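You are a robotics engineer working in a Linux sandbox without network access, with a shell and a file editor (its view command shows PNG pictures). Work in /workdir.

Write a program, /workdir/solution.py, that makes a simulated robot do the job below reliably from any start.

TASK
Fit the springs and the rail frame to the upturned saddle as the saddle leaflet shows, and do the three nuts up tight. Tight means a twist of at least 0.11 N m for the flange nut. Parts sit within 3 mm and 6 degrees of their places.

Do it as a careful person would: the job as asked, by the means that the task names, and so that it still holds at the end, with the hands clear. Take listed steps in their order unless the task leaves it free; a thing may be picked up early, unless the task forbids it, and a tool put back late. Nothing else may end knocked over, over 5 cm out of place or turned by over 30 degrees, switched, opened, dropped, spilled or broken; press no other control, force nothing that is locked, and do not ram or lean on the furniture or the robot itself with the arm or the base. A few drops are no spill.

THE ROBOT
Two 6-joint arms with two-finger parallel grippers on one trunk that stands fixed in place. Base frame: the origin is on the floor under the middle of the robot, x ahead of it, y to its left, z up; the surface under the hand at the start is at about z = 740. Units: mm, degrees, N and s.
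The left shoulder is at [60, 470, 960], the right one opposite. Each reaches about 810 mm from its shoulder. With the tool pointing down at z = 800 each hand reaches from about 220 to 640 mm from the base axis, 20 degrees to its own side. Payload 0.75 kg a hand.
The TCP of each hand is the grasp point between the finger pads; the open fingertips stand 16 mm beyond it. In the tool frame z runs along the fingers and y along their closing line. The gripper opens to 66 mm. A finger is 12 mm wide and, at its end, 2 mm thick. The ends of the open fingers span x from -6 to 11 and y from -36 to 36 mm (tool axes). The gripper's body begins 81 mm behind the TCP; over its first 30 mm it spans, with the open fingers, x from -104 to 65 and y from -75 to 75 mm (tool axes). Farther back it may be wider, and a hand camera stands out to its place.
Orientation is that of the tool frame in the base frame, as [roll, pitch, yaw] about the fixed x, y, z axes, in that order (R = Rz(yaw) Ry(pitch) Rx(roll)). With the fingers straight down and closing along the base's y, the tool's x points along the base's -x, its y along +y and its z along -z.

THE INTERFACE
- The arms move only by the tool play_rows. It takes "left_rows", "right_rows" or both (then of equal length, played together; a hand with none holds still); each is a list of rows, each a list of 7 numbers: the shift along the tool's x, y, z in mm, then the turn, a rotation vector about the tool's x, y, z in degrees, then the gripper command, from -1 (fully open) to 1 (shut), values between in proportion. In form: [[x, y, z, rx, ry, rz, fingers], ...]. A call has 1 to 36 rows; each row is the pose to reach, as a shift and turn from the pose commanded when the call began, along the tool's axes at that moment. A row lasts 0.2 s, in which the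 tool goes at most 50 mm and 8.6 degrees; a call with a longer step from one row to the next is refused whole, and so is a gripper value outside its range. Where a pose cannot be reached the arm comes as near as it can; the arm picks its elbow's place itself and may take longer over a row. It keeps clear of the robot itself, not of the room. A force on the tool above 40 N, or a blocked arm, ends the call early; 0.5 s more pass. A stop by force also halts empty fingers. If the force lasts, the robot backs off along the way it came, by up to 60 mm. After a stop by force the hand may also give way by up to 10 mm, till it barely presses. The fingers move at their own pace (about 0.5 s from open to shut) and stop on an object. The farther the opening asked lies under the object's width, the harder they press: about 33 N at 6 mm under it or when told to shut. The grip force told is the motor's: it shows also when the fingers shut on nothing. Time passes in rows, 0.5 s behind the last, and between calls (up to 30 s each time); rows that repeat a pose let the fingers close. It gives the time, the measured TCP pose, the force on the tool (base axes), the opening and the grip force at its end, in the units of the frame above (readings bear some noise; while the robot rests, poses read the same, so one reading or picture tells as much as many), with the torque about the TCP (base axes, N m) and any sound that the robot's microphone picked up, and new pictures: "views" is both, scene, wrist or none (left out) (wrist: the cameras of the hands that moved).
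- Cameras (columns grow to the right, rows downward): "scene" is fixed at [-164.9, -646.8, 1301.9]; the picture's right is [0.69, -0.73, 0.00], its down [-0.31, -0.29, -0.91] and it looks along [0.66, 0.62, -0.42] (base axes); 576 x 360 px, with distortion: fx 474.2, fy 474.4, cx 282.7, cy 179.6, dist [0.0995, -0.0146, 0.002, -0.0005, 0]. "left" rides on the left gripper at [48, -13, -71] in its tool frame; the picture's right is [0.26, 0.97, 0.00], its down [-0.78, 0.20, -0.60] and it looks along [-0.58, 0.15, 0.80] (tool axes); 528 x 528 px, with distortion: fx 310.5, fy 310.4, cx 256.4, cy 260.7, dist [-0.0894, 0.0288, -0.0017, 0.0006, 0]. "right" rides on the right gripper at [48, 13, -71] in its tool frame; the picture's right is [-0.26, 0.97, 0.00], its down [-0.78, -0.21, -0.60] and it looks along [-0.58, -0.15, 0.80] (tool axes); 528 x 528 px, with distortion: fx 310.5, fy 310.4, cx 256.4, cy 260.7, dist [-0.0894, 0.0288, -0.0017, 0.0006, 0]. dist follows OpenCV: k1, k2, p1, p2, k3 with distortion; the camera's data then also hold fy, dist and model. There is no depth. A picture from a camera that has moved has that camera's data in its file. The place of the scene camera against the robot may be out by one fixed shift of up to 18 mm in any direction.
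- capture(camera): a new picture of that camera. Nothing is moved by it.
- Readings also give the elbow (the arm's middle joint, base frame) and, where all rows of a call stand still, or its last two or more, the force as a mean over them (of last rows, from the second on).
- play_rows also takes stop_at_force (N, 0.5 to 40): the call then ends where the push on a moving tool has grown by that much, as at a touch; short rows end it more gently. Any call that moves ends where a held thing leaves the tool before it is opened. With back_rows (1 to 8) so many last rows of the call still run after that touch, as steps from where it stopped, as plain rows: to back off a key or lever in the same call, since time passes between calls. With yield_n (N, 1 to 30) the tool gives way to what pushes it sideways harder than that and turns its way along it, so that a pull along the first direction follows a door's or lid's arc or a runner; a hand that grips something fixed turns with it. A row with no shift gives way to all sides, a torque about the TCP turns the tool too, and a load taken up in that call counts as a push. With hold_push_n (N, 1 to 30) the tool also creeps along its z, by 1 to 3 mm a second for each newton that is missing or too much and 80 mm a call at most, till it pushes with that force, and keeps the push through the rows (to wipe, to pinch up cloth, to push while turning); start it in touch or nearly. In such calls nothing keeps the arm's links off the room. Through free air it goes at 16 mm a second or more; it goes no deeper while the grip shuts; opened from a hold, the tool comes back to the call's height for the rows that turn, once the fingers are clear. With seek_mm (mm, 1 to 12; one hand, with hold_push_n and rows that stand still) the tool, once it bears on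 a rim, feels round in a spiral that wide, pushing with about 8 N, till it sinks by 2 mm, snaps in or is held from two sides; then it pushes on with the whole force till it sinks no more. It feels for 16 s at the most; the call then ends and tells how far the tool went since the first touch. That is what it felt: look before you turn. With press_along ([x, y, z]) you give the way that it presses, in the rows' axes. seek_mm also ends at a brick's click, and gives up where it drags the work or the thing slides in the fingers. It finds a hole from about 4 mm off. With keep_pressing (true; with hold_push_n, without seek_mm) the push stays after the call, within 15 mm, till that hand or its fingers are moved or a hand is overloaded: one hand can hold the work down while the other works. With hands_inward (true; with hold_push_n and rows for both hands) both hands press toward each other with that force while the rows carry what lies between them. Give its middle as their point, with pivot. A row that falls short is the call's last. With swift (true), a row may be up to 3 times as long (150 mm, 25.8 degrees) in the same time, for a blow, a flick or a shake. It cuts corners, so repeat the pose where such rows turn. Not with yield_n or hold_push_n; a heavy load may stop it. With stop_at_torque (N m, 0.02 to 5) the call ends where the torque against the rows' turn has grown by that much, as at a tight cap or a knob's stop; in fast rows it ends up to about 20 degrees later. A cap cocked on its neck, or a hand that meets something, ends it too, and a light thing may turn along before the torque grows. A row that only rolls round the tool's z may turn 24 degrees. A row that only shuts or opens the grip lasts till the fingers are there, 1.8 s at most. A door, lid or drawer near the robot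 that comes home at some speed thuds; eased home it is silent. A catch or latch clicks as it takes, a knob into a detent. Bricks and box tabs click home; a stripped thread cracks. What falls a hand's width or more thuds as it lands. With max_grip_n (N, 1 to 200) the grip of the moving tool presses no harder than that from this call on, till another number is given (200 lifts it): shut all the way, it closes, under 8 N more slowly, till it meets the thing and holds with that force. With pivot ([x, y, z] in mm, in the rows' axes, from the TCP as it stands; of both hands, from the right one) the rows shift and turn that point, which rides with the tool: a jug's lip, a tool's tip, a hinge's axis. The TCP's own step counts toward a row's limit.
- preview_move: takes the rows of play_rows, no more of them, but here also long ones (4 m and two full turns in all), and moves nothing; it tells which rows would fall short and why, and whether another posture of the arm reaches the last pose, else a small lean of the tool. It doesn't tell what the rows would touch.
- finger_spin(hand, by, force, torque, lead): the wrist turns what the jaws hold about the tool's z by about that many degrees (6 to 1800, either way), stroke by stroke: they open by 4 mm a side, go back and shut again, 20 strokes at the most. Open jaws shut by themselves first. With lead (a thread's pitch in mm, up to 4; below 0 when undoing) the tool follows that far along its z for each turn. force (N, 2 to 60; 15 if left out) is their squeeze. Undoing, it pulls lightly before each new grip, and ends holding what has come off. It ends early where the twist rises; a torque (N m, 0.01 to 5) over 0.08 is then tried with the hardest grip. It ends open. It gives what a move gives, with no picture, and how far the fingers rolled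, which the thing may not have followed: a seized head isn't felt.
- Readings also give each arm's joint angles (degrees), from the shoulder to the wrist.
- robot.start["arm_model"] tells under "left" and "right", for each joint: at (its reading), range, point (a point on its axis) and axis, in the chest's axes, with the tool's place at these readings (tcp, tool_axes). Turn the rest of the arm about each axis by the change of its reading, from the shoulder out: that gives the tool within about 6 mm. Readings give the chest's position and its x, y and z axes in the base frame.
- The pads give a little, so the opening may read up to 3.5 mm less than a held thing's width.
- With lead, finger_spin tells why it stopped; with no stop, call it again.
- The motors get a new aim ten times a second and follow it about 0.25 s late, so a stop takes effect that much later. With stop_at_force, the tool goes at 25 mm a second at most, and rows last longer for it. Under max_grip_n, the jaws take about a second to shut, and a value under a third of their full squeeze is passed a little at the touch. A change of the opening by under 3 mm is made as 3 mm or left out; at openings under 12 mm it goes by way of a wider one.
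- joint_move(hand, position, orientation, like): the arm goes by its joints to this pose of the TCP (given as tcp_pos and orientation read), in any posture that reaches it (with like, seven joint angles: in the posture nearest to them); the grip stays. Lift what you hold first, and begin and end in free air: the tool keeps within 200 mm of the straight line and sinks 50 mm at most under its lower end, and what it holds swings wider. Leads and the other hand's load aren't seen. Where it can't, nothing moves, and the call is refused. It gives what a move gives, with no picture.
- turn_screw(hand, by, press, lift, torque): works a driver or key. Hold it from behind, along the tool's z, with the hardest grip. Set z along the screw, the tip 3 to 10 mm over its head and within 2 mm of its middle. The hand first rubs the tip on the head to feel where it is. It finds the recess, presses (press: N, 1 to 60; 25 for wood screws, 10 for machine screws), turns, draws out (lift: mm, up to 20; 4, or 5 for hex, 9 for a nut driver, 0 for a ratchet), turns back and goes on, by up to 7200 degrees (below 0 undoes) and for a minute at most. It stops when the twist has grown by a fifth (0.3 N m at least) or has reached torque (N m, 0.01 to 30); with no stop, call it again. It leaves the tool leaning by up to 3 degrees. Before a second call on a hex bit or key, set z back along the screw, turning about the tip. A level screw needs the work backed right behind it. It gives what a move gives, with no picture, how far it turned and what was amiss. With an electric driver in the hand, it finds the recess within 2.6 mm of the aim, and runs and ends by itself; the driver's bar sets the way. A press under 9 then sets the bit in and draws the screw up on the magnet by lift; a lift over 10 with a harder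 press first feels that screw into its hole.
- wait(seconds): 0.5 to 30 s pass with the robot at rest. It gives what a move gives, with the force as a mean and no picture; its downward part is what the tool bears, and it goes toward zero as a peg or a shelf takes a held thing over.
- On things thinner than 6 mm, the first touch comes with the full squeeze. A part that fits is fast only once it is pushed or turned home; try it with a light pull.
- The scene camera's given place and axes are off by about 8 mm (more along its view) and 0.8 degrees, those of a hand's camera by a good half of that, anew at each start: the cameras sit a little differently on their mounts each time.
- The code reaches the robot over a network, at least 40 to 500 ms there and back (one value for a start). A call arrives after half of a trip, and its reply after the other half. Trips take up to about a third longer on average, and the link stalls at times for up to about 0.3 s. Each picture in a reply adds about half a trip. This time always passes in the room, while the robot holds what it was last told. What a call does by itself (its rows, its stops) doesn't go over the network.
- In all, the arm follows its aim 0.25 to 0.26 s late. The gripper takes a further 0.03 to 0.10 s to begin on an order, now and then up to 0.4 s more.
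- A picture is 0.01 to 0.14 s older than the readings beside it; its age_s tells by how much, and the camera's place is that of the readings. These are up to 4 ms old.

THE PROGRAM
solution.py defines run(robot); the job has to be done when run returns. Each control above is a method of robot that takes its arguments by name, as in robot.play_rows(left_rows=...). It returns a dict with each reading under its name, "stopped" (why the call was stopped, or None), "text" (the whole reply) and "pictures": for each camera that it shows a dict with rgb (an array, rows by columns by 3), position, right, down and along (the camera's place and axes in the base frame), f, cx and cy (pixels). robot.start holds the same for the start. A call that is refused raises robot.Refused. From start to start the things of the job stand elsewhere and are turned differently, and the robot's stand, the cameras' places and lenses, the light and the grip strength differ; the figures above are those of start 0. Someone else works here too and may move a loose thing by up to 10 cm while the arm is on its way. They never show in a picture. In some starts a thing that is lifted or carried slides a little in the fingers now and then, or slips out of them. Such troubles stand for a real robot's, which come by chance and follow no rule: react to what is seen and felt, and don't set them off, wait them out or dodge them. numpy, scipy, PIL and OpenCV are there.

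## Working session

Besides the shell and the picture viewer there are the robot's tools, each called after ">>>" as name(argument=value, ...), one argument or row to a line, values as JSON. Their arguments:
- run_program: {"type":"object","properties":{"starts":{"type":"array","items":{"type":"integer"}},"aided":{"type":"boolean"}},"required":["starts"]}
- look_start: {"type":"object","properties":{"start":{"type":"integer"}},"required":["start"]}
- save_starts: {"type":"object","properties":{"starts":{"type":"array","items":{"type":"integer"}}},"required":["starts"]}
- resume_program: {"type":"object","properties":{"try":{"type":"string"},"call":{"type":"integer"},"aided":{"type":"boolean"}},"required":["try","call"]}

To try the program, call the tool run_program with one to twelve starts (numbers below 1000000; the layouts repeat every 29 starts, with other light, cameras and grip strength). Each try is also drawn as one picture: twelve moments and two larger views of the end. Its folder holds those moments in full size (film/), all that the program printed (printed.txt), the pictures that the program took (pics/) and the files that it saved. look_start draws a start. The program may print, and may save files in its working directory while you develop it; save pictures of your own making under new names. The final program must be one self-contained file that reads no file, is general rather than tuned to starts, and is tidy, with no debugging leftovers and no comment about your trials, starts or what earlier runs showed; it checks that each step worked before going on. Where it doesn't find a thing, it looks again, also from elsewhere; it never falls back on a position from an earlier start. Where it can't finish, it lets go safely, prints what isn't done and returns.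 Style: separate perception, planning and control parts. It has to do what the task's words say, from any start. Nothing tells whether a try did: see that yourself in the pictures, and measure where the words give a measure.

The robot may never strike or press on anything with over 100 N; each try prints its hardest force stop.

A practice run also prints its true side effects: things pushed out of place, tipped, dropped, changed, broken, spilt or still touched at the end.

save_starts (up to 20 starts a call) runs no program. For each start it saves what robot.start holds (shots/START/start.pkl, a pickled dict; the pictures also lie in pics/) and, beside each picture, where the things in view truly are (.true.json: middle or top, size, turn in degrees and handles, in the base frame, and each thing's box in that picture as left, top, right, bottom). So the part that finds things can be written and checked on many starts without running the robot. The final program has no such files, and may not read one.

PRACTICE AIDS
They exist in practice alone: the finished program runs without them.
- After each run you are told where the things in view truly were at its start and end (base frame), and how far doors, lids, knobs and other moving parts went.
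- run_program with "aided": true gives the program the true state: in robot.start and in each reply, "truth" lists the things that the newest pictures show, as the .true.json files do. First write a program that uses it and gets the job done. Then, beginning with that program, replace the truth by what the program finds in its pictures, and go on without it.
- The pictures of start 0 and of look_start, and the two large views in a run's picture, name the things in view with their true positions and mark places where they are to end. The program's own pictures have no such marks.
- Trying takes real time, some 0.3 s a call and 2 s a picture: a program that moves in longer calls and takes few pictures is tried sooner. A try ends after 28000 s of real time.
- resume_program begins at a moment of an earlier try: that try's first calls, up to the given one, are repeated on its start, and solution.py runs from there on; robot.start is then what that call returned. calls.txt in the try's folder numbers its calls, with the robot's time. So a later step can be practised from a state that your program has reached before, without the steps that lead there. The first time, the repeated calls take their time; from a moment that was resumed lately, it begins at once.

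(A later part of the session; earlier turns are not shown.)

>>> run_program(
  starts=[116,117,118,120,122,124,126,127,128,130,131,135],
  aided=true,
)

```text
start 116: the program ran to its end; ended at 481 s after 153 calls; force stops 0; side effects: sd spring on the floor; picture: runs/025_start116/film.png
truly, at the start (base frame, mm): spring cup middle [385.0, 200.0, 761.0], turned -90.0 degrees; spring cup middle [385.0, 340.0, 757.0], turned -90.0 degrees; large coil spring middle [301.0, 238.0, 770.0], turned 24.0 degrees; spring cup middle [460.0, 200.0, 761.0], turned -90.0 degrees; spring cup middle [460.0, 340.0, 757.0], turned -90.0 degrees; large coil spring middle [596.0, 147.0, 779.0], turned -131.0 degrees; small nose spring middle [609.0, -37.0, 769.0], turned -138.0 degrees; rail frame middle [400.0, -257.0, 764.0], turned 131.0 degrees; cross brace middle [550.0, 295.0, 760.0], turned -90.0 degrees; flange nut middle [555.0, -167.0, 762.0], turned -90.0 degrees; flange nut middle [555.0, -229.0, 762.0], turned -90.0 degrees; flange nut middle [555.0, -291.0, 762.0], turned -90.0 degrees; saddle top middle [455.0, 15.0, 805.0], turned -90.0 degrees; saddle board middle [480.0, 10.0, 764.0], turned -90.0 degrees
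truly, at the end (base frame, mm): spring cup middle [386.0, 171.0, 764.0], turned -91.0 degrees; spring cup middle [411.0, 212.0, 754.0], turned -138.0 degrees; large coil spring middle [257.0, 209.0, 19.0], turned 0.0 degrees; spring cup middle [460.0, 200.0, 764.0], turned -89.0 degrees; spring cup middle [517.0, 180.0, 753.0], turned 94.0 degrees; large coil spring middle [597.0, 140.0, 768.0], turned -61.0 degrees; small nose spring middle [531.0, -58.0, 760.0], turned 83.0 degrees; rail frame middle [416.0, -45.0, 779.0], turned -139.0 degrees; cross brace middle [487.0, 167.0, 756.0], turned -11.0 degrees; flange nut middle [535.0, -153.0, 754.0], turned -87.0 degrees; flange nut middle [451.0, -48.0, 774.0], turned -36.0 degrees; saddle top middle [455.0, 14.0, 805.0], turned -90.0 degrees; saddle board middle [480.0, 10.0, 764.0], turned -90.0 degrees; cage nut middle [590.0, -515.0, 761.0], turned -90.0 degrees; cage nut middle [590.0, -580.0, 761.0], turned -90.0 degrees; folded orange t-shirt middle [775.0, 292.0, 771.0], turned -89.0 degrees

start 117: the program ran to its end; ended at 511 s after 167 calls; force stops 0; side effects: none; picture: runs/025_start117/film.png
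truly, at the start (base frame, mm): spring cup middle [385.0, 100.0, 761.0], turned -90.0 degrees; spring cup middle [385.0, 240.0, 757.0], turned -90.0 degrees; large coil spring middle [307.0, -73.0, 770.0], turned -26.0 degrees; spring cup middle [460.0, 100.0, 761.0], turned -90.0 degrees; spring cup middle [460.0, 240.0, 757.0], turned -90.0 degrees; large coil spring middle [499.0, 168.0, 779.0], turned 99.0 degrees; small nose spring middle [308.0, 179.0, 760.0], turned 61.0 degrees; rail frame middle [365.0, -362.0, 763.0], turned -75.0 degrees; cross brace middle [550.0, 195.0, 760.0], turned -90.0 degrees; flange nut middle [555.0, -267.0, 762.0], turned -90.0 degrees; flange nut middle [555.0, -329.0, 762.0], turned -90.0 degrees; flange nut middle [555.0, -391.0, 762.0], turned -90.0 degrees; saddle top middle [455.0, -85.0, 805.0], turned -90.0 degrees; saddle board middle [480.0, -90.0, 764.0], turned -90.0 degrees
truly, at the end (base frame, mm): spring cup middle [343.0, 146.0, 753.0], turned -4.0 degrees; spring cup middle [387.0, 74.0, 754.0], turned -39.0 degrees; spring cup middle [487.0, 52.0, 770.0], turned -91.0 degrees; spring cup middle [494.0, 13.0, 777.0], turned -30.0 degrees; large coil spring middle [433.0, 89.0, 768.0], turned -175.0 degrees; small nose spring middle [300.0, 137.0, 751.0], turned -9.0 degrees; rail frame middle [422.0, -191.0, 776.0], turned -89.0 degrees; cross brace middle [464.0, 18.0, 783.0], turned -13.0 degrees; flange nut middle [548.0, -250.0, 754.0], turned -106.0 degrees; flange nut middle [539.0, -308.0, 754.0], turned -91.0 degrees; flange nut middle [517.0, -380.0, 757.0], turned -107.0 degrees; saddle top middle [455.0, -85.0, 805.0], turned -90.0 degrees; saddle board middle [480.0, -90.0, 764.0], turned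 -90.0 degrees; cage nut middle [590.0, -615.0, 761.0], turned -90.0 degrees

start 118: the program ran to its end; ended at 514 s after 170 calls; force stops 0; side effects: none; picture: runs/025_start118/film.png
truly, at the start (base frame, mm): spring cup middle [385.0, 100.0, 761.0], turned -90.0 degrees; spring cup middle [385.0, 240.0, 757.0], turned -90.0 degrees; large coil spring middle [310.0, 68.0, 770.0], turned -90.0 degrees; spring cup middle [460.0, 100.0, 761.0], turned -90.0 degrees; spring cup middle [460.0, 240.0, 757.0], turned -90.0 degrees; large coil spring middle [460.0, 170.0, 779.0], turned -90.0 degrees; small nose spring middle [348.0, 297.0, 760.0], turned 52.0 degrees; rail frame middle [393.0, -383.0, 764.0], turned -86.0 degrees; cross brace middle [550.0, 195.0, 760.0], turned -90.0 degrees; flange nut middle [555.0, -267.0, 762.0], turned -90.0 degrees; flange nut middle [555.0, -329.0, 762.0], turned -90.0 degrees; flange nut middle [555.0, -391.0, 762.0], turned -90.0 degrees; saddle top middle [455.0, -85.0, 805.0], turned -90.0 degrees; saddle board middle [480.0, -90.0, 764.0], turned -90.0 degrees
truly, at the end (base frame, mm): spring cup middle [477.0, 15.0, 776.0], turned -112.0 degrees; spring cup middle [389.0, 209.0, 753.0], turned -87.0 degrees; large coil spring middle [307.0, 10.0, 760.0], turned 164.0 degrees; spring cup middle [433.0, 65.0, 753.0], turned -89.0 degrees; spring cup middle [502.0, 118.0, 753.0], turned -36.0 degrees; large coil spring middle [419.0, 124.0, 768.0], turned 4.0 degrees; small nose spring middle [314.0, 323.0, 751.0], turned 56.0 degrees; rail frame middle [417.0, -259.0, 772.0], turned -89.0 degrees; cross brace middle [524.0, 154.0, 751.0], turned -74.0 degrees; flange nut middle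 [527.0, -261.0, 754.0], turned -104.0 degrees; flange nut middle [520.0, -52.0, 774.0], turned -26.0 degrees; flange nut middle [422.0, -80.0, 774.0], turned -66.0 degrees; saddle top middle [455.0, -85.0, 805.0], turned -90.0 degrees; saddle board middle [480.0, -90.0, 764.0], turned -90.0 degrees; cage nut middle [590.0, -615.0, 761.0], turned -90.0 degrees

start 120: the program ran to its end; ended at 553 s after 161 calls; force stops 0; side effects: sd spring on the floor; picture: runs/025_start120/film.png
truly, at the start (base frame, mm): spring cup middle [385.0, 100.0, 761.0], turned -90.0 degrees; spring cup middle [385.0, 240.0, 757.0], turned -90.0 degrees; large coil spring middle [305.0, 63.0, 770.0], turned -152.0 degrees; spring cup middle [460.0, 100.0, 761.0], turned -90.0 degrees; spring cup middle [460.0, 240.0, 757.0], turned -90.0 degrees; large coil spring middle [460.0, 170.0, 779.0], turned -90.0 degrees; small nose spring middle [621.0, -160.0, 769.0], turned -157.0 degrees; rail frame middle [399.0, -333.0, 764.0], turned -174.0 degrees; cross brace middle [550.0, 195.0, 760.0], turned -90.0 degrees; flange nut middle [555.0, -267.0, 762.0], turned -90.0 degrees; flange nut middle [555.0, -329.0, 762.0], turned -90.0 degrees; flange nut middle [555.0, -391.0, 762.0], turned -90.0 degrees; saddle top middle [455.0, -85.0, 805.0], turned -90.0 degrees; saddle board middle [480.0, -90.0, 764.0], turned -90.0 degrees
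truly, at the end (base frame, mm): spring cup middle [366.0, 100.0, 761.0], turned -88.0 degrees; spring cup middle [382.0, 64.0, 760.0], turned -122.0 degrees; spring cup middle [420.0, 39.0, 783.0], turned -79.0 degrees; spring cup middle [477.0, 157.0, 753.0], turned -77.0 degrees; large coil spring middle [411.0, 130.0, 768.0], turned -132.0 degrees; small nose spring middle [604.0, -98.0, 769.0], turned -158.0 degrees; rail frame middle [408.0, -305.0, 769.0], turned -162.0 degrees; cross brace middle [461.0, 10.0, 774.0], turned 1.0 degrees; flange nut middle [532.0, -288.0, 754.0], turned -5.0 degrees; flange nut middle [528.0, -317.0, 754.0], turned -155.0 degrees; flange nut middle [504.0, -277.0, 754.0], turned -81.0 degrees; saddle top middle [455.0, -85.0, 805.0], turned -90.0 degrees; saddle board middle [480.0, -90.0, 764.0], turned -90.0 degrees; folded orange t-shirt middle [775.0, 192.0, 771.0], turned -89.0 degrees; folded orange t-shirt middle [780.0, 199.0, 750.0], turned -91.0 degrees; orange t-shirt middle [787.0, -34.0, 766.0], its own corners (two of the hem, then the upper outer ends) [[764.0, 21.0, 746.0], [811.0, -5.0, 742.0], [753.0, -44.0, 741.0], [933.0, -33.0, 747.0]], the middle of its top edge [825.0, -74.0, 742.0], 20% lying open

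start 122: the program ran to its end; ended at 637 s after 183 calls; force stops 0; side effects: none; picture: runs/025_start122/film.png
truly, at the start (base frame, mm): spring cup middle [385.0, 100.0, 761.0], turned -90.0 degrees; spring cup middle [385.0, 240.0, 757.0], turned -90.0 degrees; large coil spring middle [304.0, -56.0, 770.0], turned -98.0 degrees; spring cup middle [460.0, 100.0, 761.0], turned -90.0 degrees; spring cup middle [460.0, 240.0, 757.0], turned -90.0 degrees; large coil spring middle [300.0, 142.0, 770.0], turned -4.0 degrees; small nose spring middle [327.0, 301.0, 760.0], turned -116.0 degrees; rail frame middle [396.0, -323.0, 762.0], turned 16.0 degrees; cross brace middle [550.0, 195.0, 760.0], turned -90.0 degrees; flange nut middle [555.0, -267.0, 762.0], turned -90.0 degrees; flange nut middle [555.0, -329.0, 762.0], turned -90.0 degrees; flange nut middle [555.0, -391.0, 762.0], turned -90.0 degrees; saddle top middle [455.0, -85.0, 805.0], turned -90.0 degrees; saddle board middle [480.0, -90.0, 764.0], turned -90.0 degrees; saddle leaflet middle [750.0, -365.0, 873.0], turned -90.0 degrees
truly, at the end (base frame, mm): spring cup middle [400.0, 211.0, 753.0], turned -97.0 degrees; large coil spring middle [452.0, -96.0, 789.0], turned 89.0 degrees; spring cup middle [423.0, 12.0, 776.0], turned -80.0 degrees; large coil spring middle [177.0, -59.0, 65.0], turned 6.0 degrees; small nose spring middle [405.0, 310.0, 760.0], turned -112.0 degrees; rail frame middle [400.0, -306.0, 762.0], turned 2.0 degrees; cross brace middle [471.0, 32.0, 780.0], turned -23.0 degrees; flange nut middle [509.0, -150.0, 757.0], turned 98.0 degrees; flange nut middle [526.0, -282.0, 754.0], turned -90.0 degrees; flange nut middle [549.0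, -364.0, 754.0], turned -84.0 degrees; saddle top middle [455.0, -86.0, 805.0], turned -90.0 degrees; saddle board middle [480.0, -90.0, 764.0], turned -90.0 degrees; folded orange t-shirt middle [775.0, 192.0, 771.0], turned -89.0 degrees; folded orange t-shirt middle [780.0, 198.0, 750.0], turned -91.0 degrees

start 124: the program ran to its end; ended at 497 s after 160 calls; force stops 0; side effects: none; picture: runs/025_start124/film.png
truly, at the start (base frame, mm): spring cup middle [385.0, 200.0, 761.0], turned -90.0 degrees; spring cup middle [385.0, 340.0, 757.0], turned -90.0 degrees; large coil spring middle [468.0, 401.0, 770.0], turned -83.0 degrees; spring cup middle [460.0, 200.0, 761.0], turned -90.0 degrees; spring cup middle [460.0, 340.0, 757.0], turned -90.0 degrees; large coil spring middle [605.0, 304.0, 779.0], turned 117.0 degrees; small nose spring middle [611.0, 71.0, 769.0], turned -168.0 degrees; rail frame middle [361.0, -266.0, 763.0], turned 84.0 degrees; cross brace middle [550.0, 295.0, 760.0], turned -90.0 degrees; flange nut middle [555.0, -167.0, 762.0], turned -90.0 degrees; flange nut middle [555.0, -229.0, 762.0], turned -90.0 degrees; flange nut middle [555.0, -291.0, 762.0], turned -90.0 degrees; saddle top middle [455.0, 15.0, 805.0], turned -90.0 degrees; saddle board middle [480.0, 10.0, 764.0], turned -90.0 degrees
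truly, at the end (base frame, mm): spring cup middle [384.0, 200.0, 761.0], turned -84.0 degrees; spring cup middle [443.0, 246.0, 753.0], turned -74.0 degrees; large coil spring middle [502.0, 169.0, 779.0], turned -77.0 degrees; spring cup middle [502.0, 110.0, 776.0], turned -13.0 degrees; spring cup middle [424.0, 222.0, 759.0], turned 89.0 degrees; large coil spring middle [435.0, 169.0, 768.0], turned 89.0 degrees; small nose spring middle [531.0, -3.0, 769.0], turned -173.0 degrees; rail frame middle [387.0, -174.0, 779.0], turned 148.0 degrees; cross brace middle [474.0, 138.0, 786.0], turned -20.0 degrees; flange nut middle [510.0, -101.0, 754.0], turned -97.0 degrees; flange nut middle [520.0, -190.0, 754.0], turned -89.0 degrees; flange nut middle [513.0, -207.0, 754.0], turned -84.0 degrees; saddle top middle [455.0, 14.0, 805.0], turned -90.0 degrees; saddle board middle [480.0, 10.0, 764.0], turned -90.0 degrees; folded orange t-shirt middle [775.0, 292.0, 771.0], turned -89.0 degrees; cage nut middle [590.0, -515.0, 761.0], turned -90.0 degrees

start 126: the program ran to its end; ended at 523 s after 161 calls; force stops 0; side effects: none; picture: runs/025_start126/film.png
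truly, at the start (base frame, mm): spring cup middle [335.0, 150.0, 761.0], turned -90.0 degrees; spring cup middle [335.0, 290.0, 757.0], turned -90.0 degrees; large coil spring middle [365.0, 218.0, 779.0], turned 46.0 degrees; spring cup middle [410.0, 150.0, 761.0], turned -90.0 degrees; spring cup middle [410.0, 290.0, 757.0], turned -90.0 degrees; large coil spring middle [295.0, 353.0, 770.0], turned 177.0 degrees; small nose spring middle [557.0, -102.0, 769.0], turned -159.0 degrees; rail frame middle [358.0, -346.0, 761.0], turned 36.0 degrees; cross brace middle [500.0, 245.0, 760.0], turned -90.0 degrees; flange nut middle [505.0, -217.0, 762.0], turned -90.0 degrees; flange nut middle [505.0, -279.0, 762.0], turned -90.0 degrees; flange nut middle [505.0, -341.0, 762.0], turned -90.0 degrees; saddle top middle [405.0, -35.0, 805.0], turned -90.0 degrees; saddle board middle [430.0, -40.0, 764.0], turned -90.0 degrees
truly, at the end (base frame, mm): spring cup middle [330.0, 210.0, 753.0], turned 60.0 degrees; large coil spring middle [447.0, 238.0, 779.0], turned 50.0 degrees; large coil spring middle [295.0, 353.0, 770.0], turned 177.0 degrees; small nose spring middle [552.0, -105.0, 769.0], turned -159.0 degrees; rail frame middle [375.0, -83.0, 780.0], turned -156.0 degrees; flange nut middle [459.0, -260.0, 754.0], turned -84.0 degrees; saddle top middle [405.0, -36.0, 805.0], turned -90.0 degrees; cage nut middle [540.0, -565.0, 761.0], turned -90.0 degrees; saddle board middle [430.0, -40.0, 764.0], turned -90.0 degrees; cage nut middle [540.0, -630.0, 761.0], turned -90.0 degrees; saddle leaflet middle [700.0, -315.0, 873.0], turned -90.0 degrees; dust shield middle [605.0, -565.0, 759.0], turned -90.0 degrees

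start 127: the program ran to its end; ended at 567 s after 161 calls; force stops 0; side effects: none; picture: runs/025_start127/film.png
truly, at the start (base frame, mm): spring cup middle [385.0, 200.0, 761.0], turned -90.0 degrees; spring cup middle [385.0, 340.0, 757.0], turned -90.0 degrees; large coil spring middle [600.0, 357.0, 779.0], turned 4.0 degrees; spring cup middle [460.0, 200.0, 761.0], turned -90.0 degrees; spring cup middle [460.0, 340.0, 757.0], turned -90.0 degrees; large coil spring middle [460.0, 270.0, 779.0], turned -90.0 degrees; small nose spring middle [600.0, 156.0, 769.0], turned 172.0 degrees; rail frame middle [440.0, -241.0, 782.0], turned -90.0 degrees; cross brace middle [550.0, 295.0, 760.0], turned -90.0 degrees; flange nut middle [555.0, -167.0, 762.0], turned -90.0 degrees; flange nut middle [555.0, -229.0, 762.0], turned -90.0 degrees; flange nut middle [555.0, -291.0, 762.0], turned -90.0 degrees; saddle top middle [455.0, 15.0, 805.0], turned -90.0 degrees; saddle board middle [480.0, 10.0, 764.0], turned -90.0 degrees
truly, at the end (base frame, mm): spring cup middle [392.0, 132.0, 783.0], turned -76.0 degrees; large coil spring middle [538.0, 161.0, 779.0], turned -18.0 degrees; spring cup middle [475.0, 221.0, 758.0], turned -80.0 degrees; spring cup middle [409.0, 141.0, 791.0], turned -109.0 degrees; large coil spring middle [427.0, 181.0, 768.0], turned 167.0 degrees; small nose spring middle [587.0, 143.0, 769.0], turned 166.0 degrees; rail frame middle [437.0, -129.0, 776.0], turned -89.0 degrees; cross brace middle [550.0, 295.0, 760.0], turned -90.0 degrees; flange nut middle [535.0, -173.0, 757.0], turned -43.0 degrees; flange nut middle [528.0, -243.0, 754.0], turned -49.0 degrees; flange nut middle [451.0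, -34.0, 774.0], turned -17.0 degrees; saddle top middle [455.0, 14.0, 805.0], turned -90.0 degrees; folded orange t-shirt middle [775.0, 292.0, 771.0], turned -89.0 degrees; saddle board middle [480.0, 9.0, 764.0], turned -90.0 degrees; folded orange t-shirt middle [780.0, 298.0, 750.0], turned -91.0 degrees; orange t-shirt middle [787.0, 65.0, 766.0], its own corners (two of the hem, then the upper outer ends) [[764.0, 120.0, 746.0], [811.0, 95.0, 742.0], [753.0, 56.0, 741.0], [933.0, 67.0, 747.0]], the middle of its top edge [825.0, 26.0, 742.0], 20% lying open

start 128: the program ran to its end; ended at 504 s after 156 calls; force stops 0; side effects: sd spring is still touched; picture: runs/025_start128/film.png
truly, at the start (base frame, mm): spring cup middle [335.0, 150.0, 761.0], turned -90.0 degrees; spring cup middle [335.0, 290.0, 757.0], turned -90.0 degrees; large coil spring middle [258.0, 125.0, 770.0], turned 134.0 degrees; spring cup middle [410.0, 150.0, 761.0], turned -90.0 degrees; spring cup middle [410.0, 290.0, 757.0], turned -90.0 degrees; large coil spring middle [566.0, 22.0, 779.0], turned -142.0 degrees; small nose spring middle [563.0, 247.0, 769.0], turned 158.0 degrees; rail frame middle [344.0, -305.0, 764.0], turned -78.0 degrees; cross brace middle [500.0, 245.0, 760.0], turned -90.0 degrees; flange nut middle [505.0, -217.0, 762.0], turned -90.0 degrees; flange nut middle [505.0, -279.0, 762.0], turned -90.0 degrees; flange nut middle [505.0, -341.0, 762.0], turned -90.0 degrees; saddle top middle [405.0, -35.0, 805.0], turned -90.0 degrees; saddle board middle [430.0, -40.0, 764.0], turned -90.0 degrees; folded orange t-shirt middle [725.0, 242.0, 771.0], turned -89.0 degrees
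truly, at the end (base frame, mm): spring cup middle [379.0, 140.0, 753.0], turned 53.0 degrees; spring cup middle [348.0, 174.0, 754.0], turned -112.0 degrees; spring cup middle [375.0, 62.0, 776.0], turned -88.0 degrees; spring cup middle [430.0, 211.0, 753.0], turned -108.0 degrees; large coil spring middle [540.0, 111.0, 768.0], turned 136.0 degrees; small nose spring middle [429.0, -26.0, 780.0], turned 149.0 degrees; rail frame middle [346.0, -308.0, 764.0], turned -75.0 degrees; cross brace middle [477.0, 206.0, 751.0], turned -72.0 degrees; flange nut middle [477.0, -49.0, 754.0], turned -110.0 degrees; flange nut middle [492.0, -307.0, 754.0], turned 37.0 degrees; flange nut middle [398.0, -148.0, 777.0], turned -121.0 degrees; saddle top middle [405.0, -36.0, 805.0], turned -90.0 degrees; saddle board middle [430.0, -40.0, 764.0], turned -90.0 degrees; folded orange t-shirt middle [725.0, 242.0, 771.0], turned -89.0 degrees; folded orange t-shirt middle [730.0, 248.0, 750.0], turned -91.0 degrees; cage nut middle [540.0, -565.0, 761.0], turned -90.0 degrees

start 130: the program ran to its end; ended at 513 s after 152 calls; force stops 0; side effects: none; picture: runs/025_start130/film.png
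truly, at the start (base frame, mm): spring cup middle [335.0, 50.0, 761.0], turned -90.0 degrees; spring cup middle [335.0, 190.0, 757.0], turned -90.0 degrees; large coil spring middle [394.0, 253.0, 770.0], turned -91.0 degrees; spring cup middle [410.0, 50.0, 761.0], turned -90.0 degrees; spring cup middle [410.0, 190.0, 757.0], turned -90.0 degrees; large coil spring middle [464.0, 251.0, 770.0], turned 81.0 degrees; small nose spring middle [274.0, 258.0, 760.0], turned -121.0 degrees; rail frame middle [365.0, -443.0, 764.0], turned -6.0 degrees; cross brace middle [500.0, 145.0, 760.0], turned -90.0 degrees; flange nut middle [505.0, -317.0, 762.0], turned -90.0 degrees; flange nut middle [505.0, -379.0, 762.0], turned -90.0 degrees; flange nut middle [505.0, -441.0, 762.0], turned -90.0 degrees; saddle top middle [405.0, -135.0, 805.0], turned -90.0 degrees; saddle board middle [430.0, -140.0, 764.0], turned -90.0 degrees; saddle leaflet middle [700.0, -415.0, 873.0], turned -90.0 degrees
truly, at the end (base frame, mm): spring cup middle [338.0, 71.0, 760.0], turned -71.0 degrees; large coil spring middle [512.0, 54.0, 770.0], turned -74.0 degrees; spring cup middle [409.0, 50.0, 761.0], turned -89.0 degrees; spring cup middle [410.0, 191.0, 757.0], turned -91.0 degrees; large coil spring middle [380.0, 155.0, 768.0], turned -106.0 degrees; small nose spring middle [266.0, 274.0, 751.0], turned -164.0 degrees; rail frame middle [386.0, -291.0, 773.0], turned -58.0 degrees; cross brace middle [462.0, 107.0, 751.0], turned -81.0 degrees; flange nut middle [497.0, -299.0, 754.0], turned -78.0 degrees; flange nut middle [474.0, -136.0, 754.0], turned -79.0 degrees; flange nut middle [440.0, -329.0, 757.0], turned 74.0 degrees; saddle board middle [430.0, -140.0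, 764.0], turned -90.0 degrees; saddle top middle [405.0, -136.0, 805.0], turned -90.0 degrees; saddle leaflet middle [700.0, -415.0, 873.0], turned -90.0 degrees; cage nut middle [540.0, -665.0, 761.0], turned -90.0 degrees

start 131: the program ran to its end; ended at 531 s after 163 calls; force stops 0; side effects: none; picture: runs/025_start131/film.png
truly, at the start (base frame, mm): spring cup middle [385.0, 200.0, 761.0], turned -90.0 degrees; spring cup middle [385.0, 340.0, 757.0], turned -90.0 degrees; large coil spring middle [305.0, 354.0, 770.0], turned -154.0 degrees; spring cup middle [460.0, 200.0, 761.0], turned -90.0 degrees; spring cup middle [460.0, 340.0, 757.0], turned -90.0 degrees; large coil spring middle [396.0, 407.0, 770.0], turned 119.0 degrees; small nose spring middle [593.0, 99.0, 769.0], turned -2.0 degrees; rail frame middle [440.0, -241.0, 782.0], turned -90.0 degrees; cross brace middle [550.0, 295.0, 760.0], turned -90.0 degrees; flange nut middle [555.0, -167.0, 762.0], turned -90.0 degrees; flange nut middle [555.0, -229.0, 762.0], turned -90.0 degrees; flange nut middle [555.0, -291.0, 762.0], turned -90.0 degrees; saddle top middle [455.0, 15.0, 805.0], turned -90.0 degrees; saddle board middle [480.0, 10.0, 764.0], turned -90.0 degrees
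truly, at the end (base frame, mm): spring cup middle [389.0, 172.0, 758.0], turned -84.0 degrees; large coil spring middle [347.0, 231.0, 779.0], turned -161.0 degrees; spring cup middle [418.0, 202.0, 753.0], turned -89.0 degrees; large coil spring middle [418.0, 257.0, 768.0], turned 63.0 degrees; small nose spring middle [523.0, 3.0, 769.0], turned 15.0 degrees; rail frame middle [439.0, -242.0, 786.0], turned -93.0 degrees; cross brace middle [542.0, 290.0, 760.0], turned -83.0 degrees; flange nut middle [460.0, -100.0, 779.0], turned -144.0 degrees; flange nut middle [488.0, -106.0, 754.0], turned -176.0 degrees; saddle top middle [455.0, 15.0, 805.0], turned -90.0 degrees; saddle board middle [480.0, 10.0, 764.0], turned -90.0 degrees; folded orange t-shirt middle [775.0, 292.0, 771.0], turned -89.0 degrees; folded orange t-shirt middle [780.0, 299.0, 750.0], turned -91.0 degrees; orange t-shirt middle [787.0, 66.0, 766.0], its own corners (two of the hem, then the upper outer ends) [[764.0, 121.0, 746.0], [811.0, 95.0, 742.0], [753.0, 56.0, 741.0], [933.0, 67.0, 747.0]], the middle of its top edge [825.0, 26.0, 742.0], 20% lying open; cage nut middle [590.0, -515.0, 761.0], turned -90.0 degrees; cage nut middle [590.0, -580.0, 761.0], turned -90.0 degrees

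start 135: the program ran to its end; ended at 489 s after 156 calls; force stops 0; side effects: none; picture: runs/025_start135/film.png
truly, at the start (base frame, mm): spring cup middle [335.0, 150.0, 761.0], turned -90.0 degrees; spring cup middle [335.0, 290.0, 757.0], turned -90.0 degrees; large coil spring middle [410.0, 218.0, 779.0], turned -21.0 degrees; spring cup middle [410.0, 150.0, 761.0], turned -90.0 degrees; spring cup middle [410.0, 290.0, 757.0], turned -90.0 degrees; large coil spring middle [258.0, 185.0, 770.0], turned -44.0 degrees; small nose spring middle [463.0, 133.0, 769.0], turned -20.0 degrees; rail frame middle [378.0, -313.0, 764.0], turned 104.0 degrees; cross brace middle [500.0, 245.0, 760.0], turned -90.0 degrees; flange nut middle [505.0, -217.0, 762.0], turned -90.0 degrees; flange nut middle [505.0, -279.0, 762.0], turned -90.0 degrees; flange nut middle [505.0, -341.0, 762.0], turned -90.0 degrees; saddle top middle [405.0, -35.0, 805.0], turned -90.0 degrees; saddle board middle [430.0, -40.0, 764.0], turned -90.0 degrees; folded orange t-shirt middle [725.0, 242.0, 771.0], turned -89.0 degrees; folded orange t-shirt middle [730.0, 249.0, 750.0], turned -91.0 degrees
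truly, at the end (base frame, mm): spring cup middle [378.0, 134.0, 753.0], turned -85.0 degrees; spring cup middle [337.0, 263.0, 753.0], turned -91.0 degrees; large coil spring middle [366.0, 184.0, 768.0], turned 56.0 degrees; spring cup middle [410.0, 150.0, 763.0], turned -104.0 degrees; spring cup middle [433.0, 118.0, 753.0], turned -31.0 degrees; large coil spring middle [297.0, 157.0, 779.0], turned -32.0 degrees; small nose spring middle [413.0, 52.0, 783.0], turned -156.0 degrees; rail frame middle [384.0, -273.0, 784.0], turned 130.0 degrees; cross brace middle [428.0, 113.0, 772.0], turned -30.0 degrees; flange nut middle [428.0, 9.0, 776.0], turned 73.0 degrees; flange nut middle [464.0, -217.0, 754.0], turned 175.0 degrees; flange nut middle [402.0, -92.0, 774.0], turned -70.0 degrees; saddle top middle [405.0, -35.0, 805.0], turned -90.0 degrees; saddle board middle [430.0, -40.0, 764.0], turned -90.0 degrees; cage nut middle [540.0, -565.0, 761.0], turned -90.0 degrees; cage nut middle [540.0, -630.0, 761.0], turned -90.0 degrees
```

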